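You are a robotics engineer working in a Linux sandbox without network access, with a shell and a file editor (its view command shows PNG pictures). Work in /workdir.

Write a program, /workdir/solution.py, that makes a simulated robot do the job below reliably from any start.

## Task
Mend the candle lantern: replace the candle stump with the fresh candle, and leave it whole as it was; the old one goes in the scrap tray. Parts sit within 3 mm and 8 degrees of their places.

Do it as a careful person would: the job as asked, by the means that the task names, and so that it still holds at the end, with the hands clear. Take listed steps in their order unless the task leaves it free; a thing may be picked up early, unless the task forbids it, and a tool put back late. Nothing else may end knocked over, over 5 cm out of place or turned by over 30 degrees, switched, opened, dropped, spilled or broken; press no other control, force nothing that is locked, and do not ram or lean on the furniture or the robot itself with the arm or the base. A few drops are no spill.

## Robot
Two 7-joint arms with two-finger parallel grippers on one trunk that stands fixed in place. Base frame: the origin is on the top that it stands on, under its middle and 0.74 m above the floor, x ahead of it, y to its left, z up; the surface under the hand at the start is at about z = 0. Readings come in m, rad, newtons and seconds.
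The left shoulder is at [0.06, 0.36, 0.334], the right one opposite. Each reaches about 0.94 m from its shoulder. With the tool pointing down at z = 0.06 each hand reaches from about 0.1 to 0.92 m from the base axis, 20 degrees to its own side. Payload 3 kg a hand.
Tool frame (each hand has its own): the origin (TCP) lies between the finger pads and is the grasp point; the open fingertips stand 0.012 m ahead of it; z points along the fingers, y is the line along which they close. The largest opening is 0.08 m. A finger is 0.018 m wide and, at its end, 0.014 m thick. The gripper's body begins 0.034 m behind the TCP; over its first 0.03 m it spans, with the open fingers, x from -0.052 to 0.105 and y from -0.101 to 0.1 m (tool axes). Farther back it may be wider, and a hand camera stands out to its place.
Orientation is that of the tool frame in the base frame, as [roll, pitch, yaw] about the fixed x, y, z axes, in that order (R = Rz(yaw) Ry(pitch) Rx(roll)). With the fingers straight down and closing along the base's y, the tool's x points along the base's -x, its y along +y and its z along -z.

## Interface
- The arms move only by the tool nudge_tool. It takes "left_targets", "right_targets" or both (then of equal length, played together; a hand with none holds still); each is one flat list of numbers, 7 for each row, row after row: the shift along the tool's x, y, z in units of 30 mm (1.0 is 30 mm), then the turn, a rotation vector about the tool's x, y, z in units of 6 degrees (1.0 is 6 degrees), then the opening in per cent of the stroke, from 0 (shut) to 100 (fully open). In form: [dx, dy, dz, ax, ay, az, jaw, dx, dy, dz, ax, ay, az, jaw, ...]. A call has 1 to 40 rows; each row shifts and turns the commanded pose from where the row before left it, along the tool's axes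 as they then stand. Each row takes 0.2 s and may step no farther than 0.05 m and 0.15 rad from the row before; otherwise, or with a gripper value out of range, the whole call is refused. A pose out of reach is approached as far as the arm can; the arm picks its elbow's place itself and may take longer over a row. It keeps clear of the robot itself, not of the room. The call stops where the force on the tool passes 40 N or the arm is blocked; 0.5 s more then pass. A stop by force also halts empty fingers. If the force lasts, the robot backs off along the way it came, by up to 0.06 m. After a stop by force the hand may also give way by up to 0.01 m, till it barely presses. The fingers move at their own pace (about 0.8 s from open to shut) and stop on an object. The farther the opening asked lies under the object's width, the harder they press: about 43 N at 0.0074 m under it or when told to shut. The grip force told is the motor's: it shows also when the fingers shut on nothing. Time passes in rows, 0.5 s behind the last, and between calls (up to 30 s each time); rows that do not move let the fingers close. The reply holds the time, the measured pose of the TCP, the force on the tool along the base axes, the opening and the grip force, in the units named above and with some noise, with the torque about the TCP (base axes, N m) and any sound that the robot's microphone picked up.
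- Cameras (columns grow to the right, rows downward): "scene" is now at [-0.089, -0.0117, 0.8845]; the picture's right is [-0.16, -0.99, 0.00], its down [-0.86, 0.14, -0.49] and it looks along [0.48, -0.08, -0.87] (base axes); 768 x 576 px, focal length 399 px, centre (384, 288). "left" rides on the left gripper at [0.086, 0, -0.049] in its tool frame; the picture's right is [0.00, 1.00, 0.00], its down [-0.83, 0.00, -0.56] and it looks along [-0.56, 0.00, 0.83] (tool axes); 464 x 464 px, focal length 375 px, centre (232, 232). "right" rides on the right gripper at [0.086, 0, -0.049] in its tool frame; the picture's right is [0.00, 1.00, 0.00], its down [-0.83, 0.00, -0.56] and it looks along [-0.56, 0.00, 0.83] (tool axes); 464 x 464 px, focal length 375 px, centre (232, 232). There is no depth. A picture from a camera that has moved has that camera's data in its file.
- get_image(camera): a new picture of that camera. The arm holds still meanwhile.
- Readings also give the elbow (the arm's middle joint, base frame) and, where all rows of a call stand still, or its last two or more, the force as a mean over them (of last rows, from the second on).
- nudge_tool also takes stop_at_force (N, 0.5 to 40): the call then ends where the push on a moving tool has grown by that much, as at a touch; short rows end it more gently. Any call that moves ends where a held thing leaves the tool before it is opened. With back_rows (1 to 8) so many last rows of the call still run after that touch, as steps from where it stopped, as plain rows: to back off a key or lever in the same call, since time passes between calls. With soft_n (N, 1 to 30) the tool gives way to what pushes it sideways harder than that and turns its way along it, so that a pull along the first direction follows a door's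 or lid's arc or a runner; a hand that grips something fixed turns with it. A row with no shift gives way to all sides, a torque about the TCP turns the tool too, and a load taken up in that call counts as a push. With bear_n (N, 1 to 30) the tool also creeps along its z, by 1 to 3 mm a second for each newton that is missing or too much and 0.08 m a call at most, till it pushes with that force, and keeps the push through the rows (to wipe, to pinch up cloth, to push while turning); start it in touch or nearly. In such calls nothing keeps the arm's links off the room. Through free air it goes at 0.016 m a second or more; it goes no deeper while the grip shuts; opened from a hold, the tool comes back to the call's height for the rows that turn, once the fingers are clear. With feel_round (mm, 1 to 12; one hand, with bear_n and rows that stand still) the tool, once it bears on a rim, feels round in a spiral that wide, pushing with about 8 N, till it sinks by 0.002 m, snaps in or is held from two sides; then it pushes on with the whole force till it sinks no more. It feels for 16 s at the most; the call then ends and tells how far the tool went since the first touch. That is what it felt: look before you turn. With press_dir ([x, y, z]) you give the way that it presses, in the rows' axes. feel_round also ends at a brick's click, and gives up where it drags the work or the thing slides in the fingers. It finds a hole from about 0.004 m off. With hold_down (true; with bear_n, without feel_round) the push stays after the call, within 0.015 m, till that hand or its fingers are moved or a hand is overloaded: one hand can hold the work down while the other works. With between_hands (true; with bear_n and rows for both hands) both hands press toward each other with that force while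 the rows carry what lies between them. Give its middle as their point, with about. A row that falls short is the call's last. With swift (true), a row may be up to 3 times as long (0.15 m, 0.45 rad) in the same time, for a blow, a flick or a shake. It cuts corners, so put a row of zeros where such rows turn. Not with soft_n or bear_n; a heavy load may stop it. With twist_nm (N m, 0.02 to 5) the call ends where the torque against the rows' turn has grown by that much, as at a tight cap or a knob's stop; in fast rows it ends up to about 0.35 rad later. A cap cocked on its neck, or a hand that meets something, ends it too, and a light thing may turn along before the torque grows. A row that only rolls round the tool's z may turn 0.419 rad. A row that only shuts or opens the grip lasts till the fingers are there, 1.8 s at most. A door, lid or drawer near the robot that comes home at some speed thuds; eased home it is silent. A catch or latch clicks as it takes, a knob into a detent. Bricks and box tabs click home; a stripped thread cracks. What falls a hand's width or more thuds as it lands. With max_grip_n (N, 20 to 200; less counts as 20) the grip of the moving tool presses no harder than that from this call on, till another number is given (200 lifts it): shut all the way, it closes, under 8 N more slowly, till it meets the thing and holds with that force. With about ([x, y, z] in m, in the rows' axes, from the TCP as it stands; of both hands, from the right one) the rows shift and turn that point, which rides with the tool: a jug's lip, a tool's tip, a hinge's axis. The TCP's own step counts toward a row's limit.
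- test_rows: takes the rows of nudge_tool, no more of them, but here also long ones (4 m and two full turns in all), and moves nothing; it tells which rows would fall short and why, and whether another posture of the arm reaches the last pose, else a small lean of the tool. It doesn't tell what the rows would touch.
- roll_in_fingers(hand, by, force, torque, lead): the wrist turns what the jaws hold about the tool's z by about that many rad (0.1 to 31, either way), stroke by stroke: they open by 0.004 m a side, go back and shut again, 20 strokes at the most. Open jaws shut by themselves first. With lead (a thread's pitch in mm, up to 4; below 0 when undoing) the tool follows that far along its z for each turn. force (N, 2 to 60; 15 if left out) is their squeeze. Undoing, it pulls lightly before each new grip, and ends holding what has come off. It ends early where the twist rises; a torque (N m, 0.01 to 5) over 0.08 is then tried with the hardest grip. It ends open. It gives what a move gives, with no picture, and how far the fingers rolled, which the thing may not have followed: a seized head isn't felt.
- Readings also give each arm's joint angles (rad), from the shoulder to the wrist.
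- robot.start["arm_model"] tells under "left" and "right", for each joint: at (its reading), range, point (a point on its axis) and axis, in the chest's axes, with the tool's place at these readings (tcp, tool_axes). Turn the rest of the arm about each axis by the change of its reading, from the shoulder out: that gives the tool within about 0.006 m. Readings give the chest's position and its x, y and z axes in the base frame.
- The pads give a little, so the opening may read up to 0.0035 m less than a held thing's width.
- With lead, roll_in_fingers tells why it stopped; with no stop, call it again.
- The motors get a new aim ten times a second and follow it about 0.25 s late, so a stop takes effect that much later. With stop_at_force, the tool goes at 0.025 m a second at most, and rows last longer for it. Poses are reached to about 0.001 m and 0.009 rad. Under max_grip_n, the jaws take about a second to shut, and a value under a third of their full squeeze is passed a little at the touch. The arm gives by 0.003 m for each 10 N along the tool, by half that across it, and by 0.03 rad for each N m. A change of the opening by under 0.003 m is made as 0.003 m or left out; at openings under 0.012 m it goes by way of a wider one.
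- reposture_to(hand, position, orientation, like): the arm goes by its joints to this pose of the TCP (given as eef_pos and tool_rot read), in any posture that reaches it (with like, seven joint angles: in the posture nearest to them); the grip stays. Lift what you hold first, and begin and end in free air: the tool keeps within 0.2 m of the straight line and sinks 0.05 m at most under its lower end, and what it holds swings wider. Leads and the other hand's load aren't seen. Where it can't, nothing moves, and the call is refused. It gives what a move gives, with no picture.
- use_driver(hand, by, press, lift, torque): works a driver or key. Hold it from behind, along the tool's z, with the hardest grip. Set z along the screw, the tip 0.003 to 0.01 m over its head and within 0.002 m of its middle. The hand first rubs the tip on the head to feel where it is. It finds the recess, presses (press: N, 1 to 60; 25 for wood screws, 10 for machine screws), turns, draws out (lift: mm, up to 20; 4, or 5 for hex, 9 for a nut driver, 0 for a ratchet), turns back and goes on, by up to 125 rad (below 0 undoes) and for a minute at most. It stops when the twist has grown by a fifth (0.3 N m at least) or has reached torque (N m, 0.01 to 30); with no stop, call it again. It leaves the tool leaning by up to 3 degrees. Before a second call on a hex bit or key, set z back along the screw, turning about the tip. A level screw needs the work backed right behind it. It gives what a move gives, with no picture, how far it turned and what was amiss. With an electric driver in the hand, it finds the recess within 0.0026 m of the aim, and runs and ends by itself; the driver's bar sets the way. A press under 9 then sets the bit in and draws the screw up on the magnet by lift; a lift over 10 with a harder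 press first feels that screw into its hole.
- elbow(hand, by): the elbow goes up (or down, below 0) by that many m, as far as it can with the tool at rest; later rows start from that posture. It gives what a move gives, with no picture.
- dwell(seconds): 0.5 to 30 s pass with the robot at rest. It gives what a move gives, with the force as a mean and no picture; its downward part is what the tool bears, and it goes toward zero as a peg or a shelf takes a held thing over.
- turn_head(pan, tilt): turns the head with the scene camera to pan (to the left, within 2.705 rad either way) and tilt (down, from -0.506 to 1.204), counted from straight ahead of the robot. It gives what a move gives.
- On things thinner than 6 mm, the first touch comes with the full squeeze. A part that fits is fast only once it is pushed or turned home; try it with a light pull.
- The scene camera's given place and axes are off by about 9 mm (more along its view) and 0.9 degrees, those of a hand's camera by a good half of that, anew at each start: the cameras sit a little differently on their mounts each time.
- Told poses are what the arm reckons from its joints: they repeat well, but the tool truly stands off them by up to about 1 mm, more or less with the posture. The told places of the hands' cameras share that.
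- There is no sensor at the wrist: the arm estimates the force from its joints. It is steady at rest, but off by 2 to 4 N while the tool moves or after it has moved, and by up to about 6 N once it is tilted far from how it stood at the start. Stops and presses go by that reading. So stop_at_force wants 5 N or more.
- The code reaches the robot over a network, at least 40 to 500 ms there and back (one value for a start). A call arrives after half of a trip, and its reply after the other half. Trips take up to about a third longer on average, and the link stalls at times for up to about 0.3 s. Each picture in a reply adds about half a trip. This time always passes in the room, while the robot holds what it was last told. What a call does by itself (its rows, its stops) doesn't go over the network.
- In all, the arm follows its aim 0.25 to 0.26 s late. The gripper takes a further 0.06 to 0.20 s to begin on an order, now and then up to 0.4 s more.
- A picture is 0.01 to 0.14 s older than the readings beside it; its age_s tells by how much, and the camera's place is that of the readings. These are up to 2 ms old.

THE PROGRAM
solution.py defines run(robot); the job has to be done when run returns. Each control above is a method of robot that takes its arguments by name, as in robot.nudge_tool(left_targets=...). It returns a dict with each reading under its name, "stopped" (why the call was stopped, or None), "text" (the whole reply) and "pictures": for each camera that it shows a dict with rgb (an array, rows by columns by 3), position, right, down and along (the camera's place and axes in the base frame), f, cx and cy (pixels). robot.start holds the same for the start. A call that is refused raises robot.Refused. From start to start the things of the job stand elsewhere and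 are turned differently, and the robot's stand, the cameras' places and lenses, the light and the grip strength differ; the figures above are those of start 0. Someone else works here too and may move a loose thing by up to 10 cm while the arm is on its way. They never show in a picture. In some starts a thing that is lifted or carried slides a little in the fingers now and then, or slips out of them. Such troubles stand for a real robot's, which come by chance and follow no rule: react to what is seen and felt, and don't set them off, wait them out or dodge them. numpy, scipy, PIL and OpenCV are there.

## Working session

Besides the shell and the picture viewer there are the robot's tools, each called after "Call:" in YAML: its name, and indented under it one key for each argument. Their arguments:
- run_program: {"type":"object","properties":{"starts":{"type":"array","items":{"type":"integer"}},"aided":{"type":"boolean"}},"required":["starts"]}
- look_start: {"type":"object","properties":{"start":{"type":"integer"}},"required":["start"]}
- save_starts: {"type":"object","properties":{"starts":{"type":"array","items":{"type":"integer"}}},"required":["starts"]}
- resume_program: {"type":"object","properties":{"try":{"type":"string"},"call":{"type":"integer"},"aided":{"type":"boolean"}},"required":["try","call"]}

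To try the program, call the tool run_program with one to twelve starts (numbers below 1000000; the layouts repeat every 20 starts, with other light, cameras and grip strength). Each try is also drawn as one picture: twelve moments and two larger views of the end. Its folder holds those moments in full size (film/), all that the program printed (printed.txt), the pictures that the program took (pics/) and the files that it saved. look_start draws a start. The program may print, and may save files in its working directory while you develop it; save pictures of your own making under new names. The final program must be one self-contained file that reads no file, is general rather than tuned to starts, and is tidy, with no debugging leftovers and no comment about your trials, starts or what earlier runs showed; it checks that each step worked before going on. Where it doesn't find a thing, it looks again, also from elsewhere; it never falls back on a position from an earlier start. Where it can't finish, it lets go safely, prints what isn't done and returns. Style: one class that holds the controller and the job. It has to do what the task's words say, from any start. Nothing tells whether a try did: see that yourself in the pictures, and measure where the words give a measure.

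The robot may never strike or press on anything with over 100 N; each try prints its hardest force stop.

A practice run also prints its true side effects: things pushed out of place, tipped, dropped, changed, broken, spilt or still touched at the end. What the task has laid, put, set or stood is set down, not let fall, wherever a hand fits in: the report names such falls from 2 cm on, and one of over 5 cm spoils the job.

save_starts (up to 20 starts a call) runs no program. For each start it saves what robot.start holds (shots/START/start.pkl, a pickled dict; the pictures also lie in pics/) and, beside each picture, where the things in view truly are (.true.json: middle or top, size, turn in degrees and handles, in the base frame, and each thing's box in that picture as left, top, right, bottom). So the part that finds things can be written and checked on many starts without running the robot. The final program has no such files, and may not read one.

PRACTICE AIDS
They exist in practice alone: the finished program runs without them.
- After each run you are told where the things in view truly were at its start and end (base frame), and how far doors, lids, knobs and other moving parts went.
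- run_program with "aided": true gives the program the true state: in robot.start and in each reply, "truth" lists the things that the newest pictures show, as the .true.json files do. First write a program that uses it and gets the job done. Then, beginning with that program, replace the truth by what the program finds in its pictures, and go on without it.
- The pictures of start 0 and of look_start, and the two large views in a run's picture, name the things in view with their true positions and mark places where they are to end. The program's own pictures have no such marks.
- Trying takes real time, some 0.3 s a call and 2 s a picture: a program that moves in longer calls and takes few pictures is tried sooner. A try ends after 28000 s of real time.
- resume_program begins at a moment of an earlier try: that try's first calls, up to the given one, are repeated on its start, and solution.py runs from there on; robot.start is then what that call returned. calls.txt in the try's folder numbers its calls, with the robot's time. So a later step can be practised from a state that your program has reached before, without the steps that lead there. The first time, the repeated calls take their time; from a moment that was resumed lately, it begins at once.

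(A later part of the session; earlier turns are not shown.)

View /workdir/runs/055_start8000/film.png

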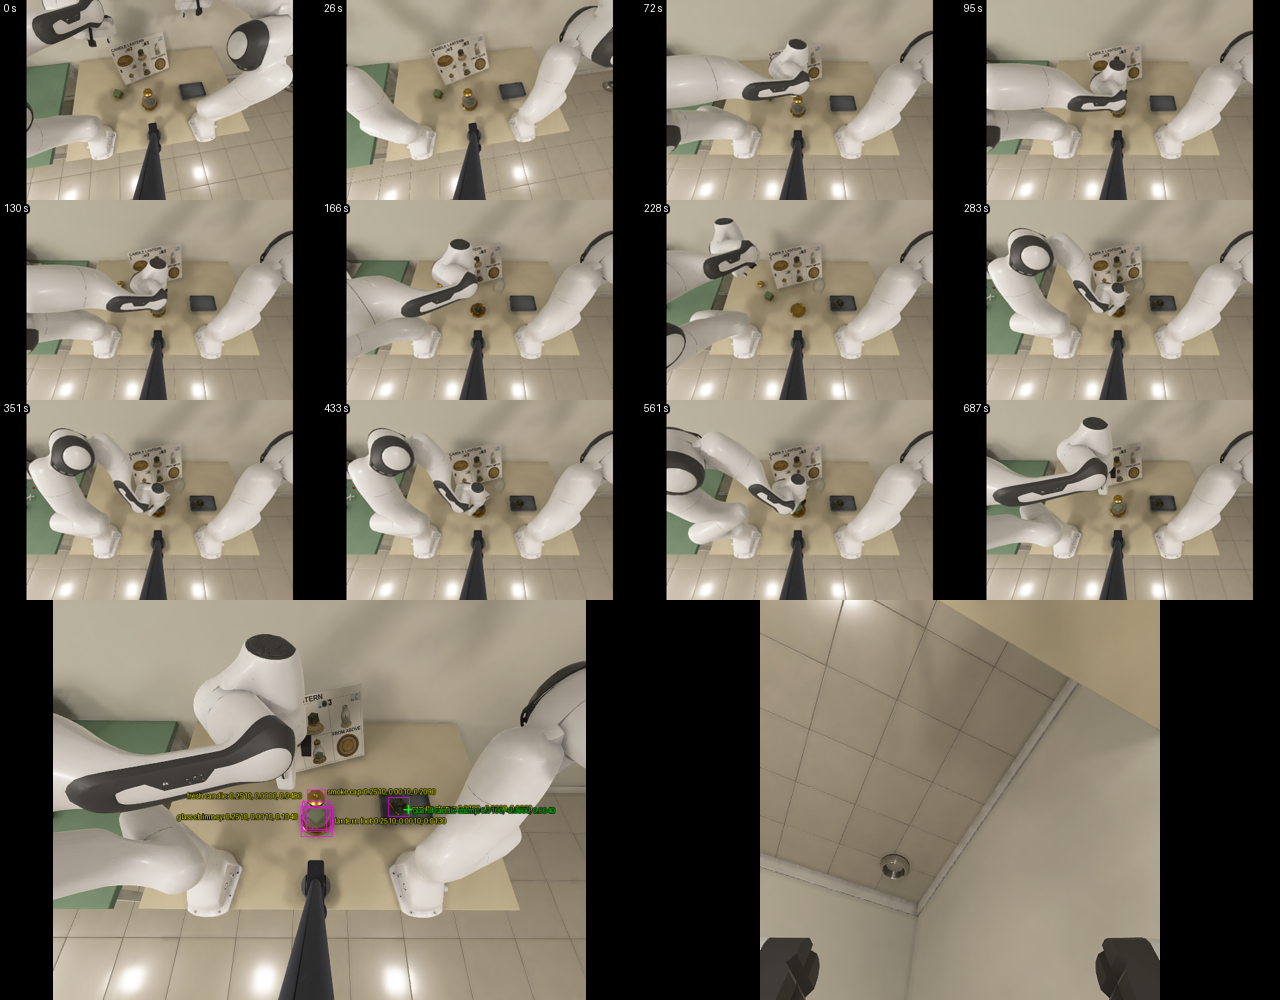

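View /workdir/runs/055_start8019/film.png

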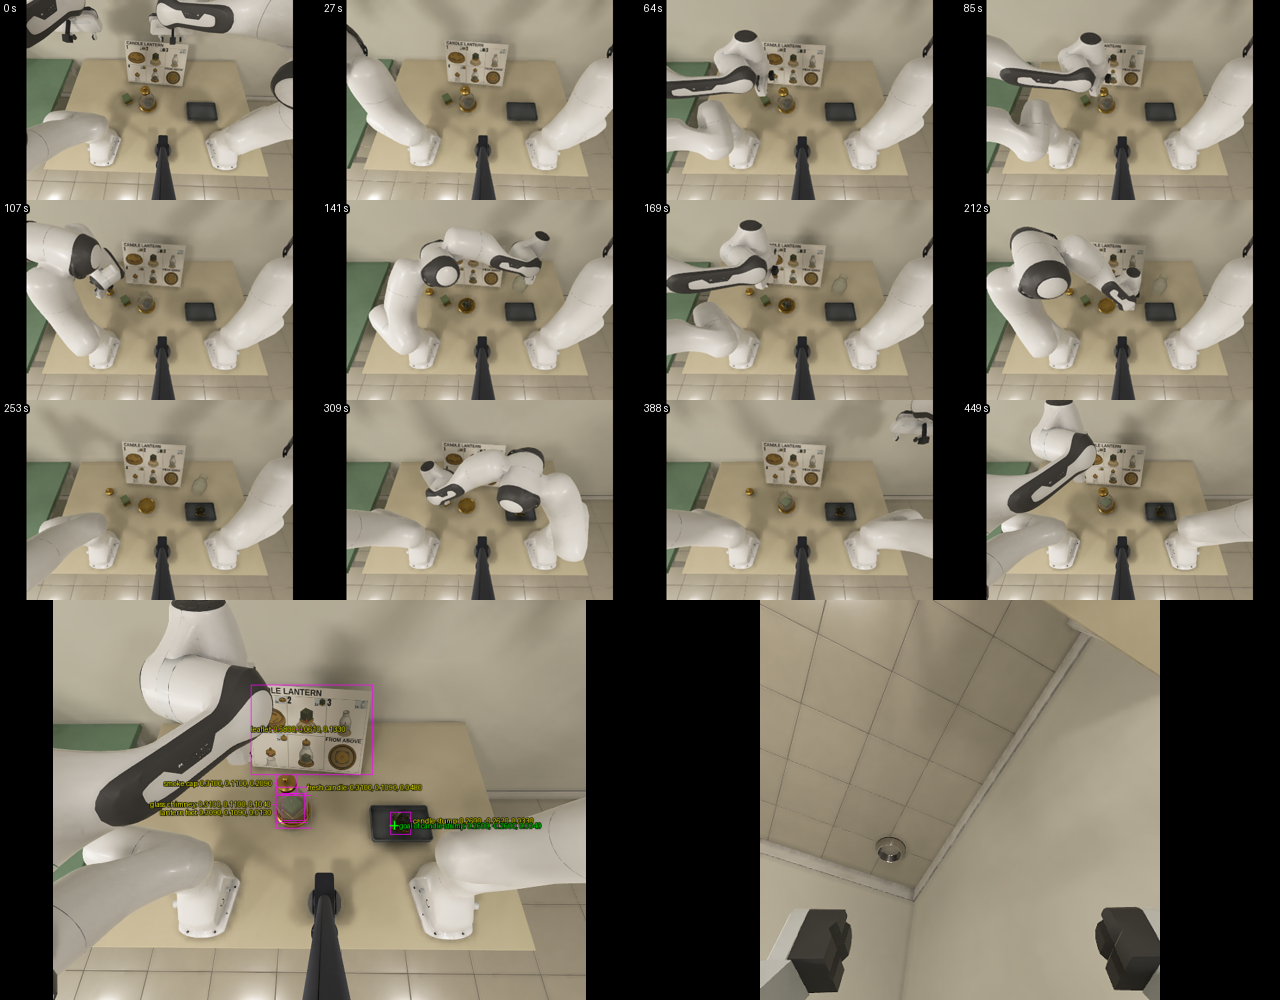

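```bash
cd /workdir; cmp solution.py final_v6.py && echo same; ls runs/055_start8005/film; grep -nE "open\(|pickle|truth|time\.sleep|start [0-9]|trial" solution.py; awk 'length>120' solution.py | wc -l; python3 -m pyflakes solution.py 2>&1 | head
```

```text
same
00_0s.png
01_20s.png
02_56s.png
03_78s.png
04_100s.png
05_128s.png
06_157s.png
07_209s.png
08_250s.png
09_295s.png
10_370s.png
11_425s.png
0
python3.13: No module named pyflakes
```

```bash
cd /workdir/runs; for d in 051_* 055_*; do cmp -s $d/solution.py ../solution.py || echo "DIFFERENT $d"; echo "$d: $(grep -v 'whole again' $d/printed.txt | sort | uniq -c | tr '\n' ' ' | cut -c1-420)"; done
```

```text
051_start7008:       1 Bringing the candle to the foot: the candle has moved by 0.074 m. 
051_start7009: 
051_start7010: 
051_start7011:       1 Bringing the candle to the foot: the candle has moved by 0.084 m. 
051_start7012:       1 Bringing the chimney to the foot: the chimney has moved by 0.057 m. 
051_start7013: 
051_start7014:      17 Bringing the chimney to the table: lost sight of the chimney.       1 Bringing the chimney to the table: the chimney slipped out of the fingers.       1 Not done: the chimney to the table, the stump to the tray, the candle to the foot, the chimney to the foot, the cap to the foot.       1 Stopped: couldn't bring the chimney to the table. 
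051_start7015:       1 Bringing the chimney to the foot: the chimney has moved by 0.093 m. 
051_start7016: 
051_start7017:       1 Bringing the candle to the foot: the candle has moved by 0.053 m. 
055_start8000:       1 Bringing the cap to the foot: the cap has moved by 0.083 m.       1 The candle doesn't sink into its seat; taking a new grip. 
055_start8001: 
055_start8002: 
055_start8003: 
055_start8004: 
055_start8005: 
055_start8006: 
055_start8007: 
055_start8018: 
055_start8019:       1 Bringing the stump to the tray: the stump slipped out of the fingers. 
```

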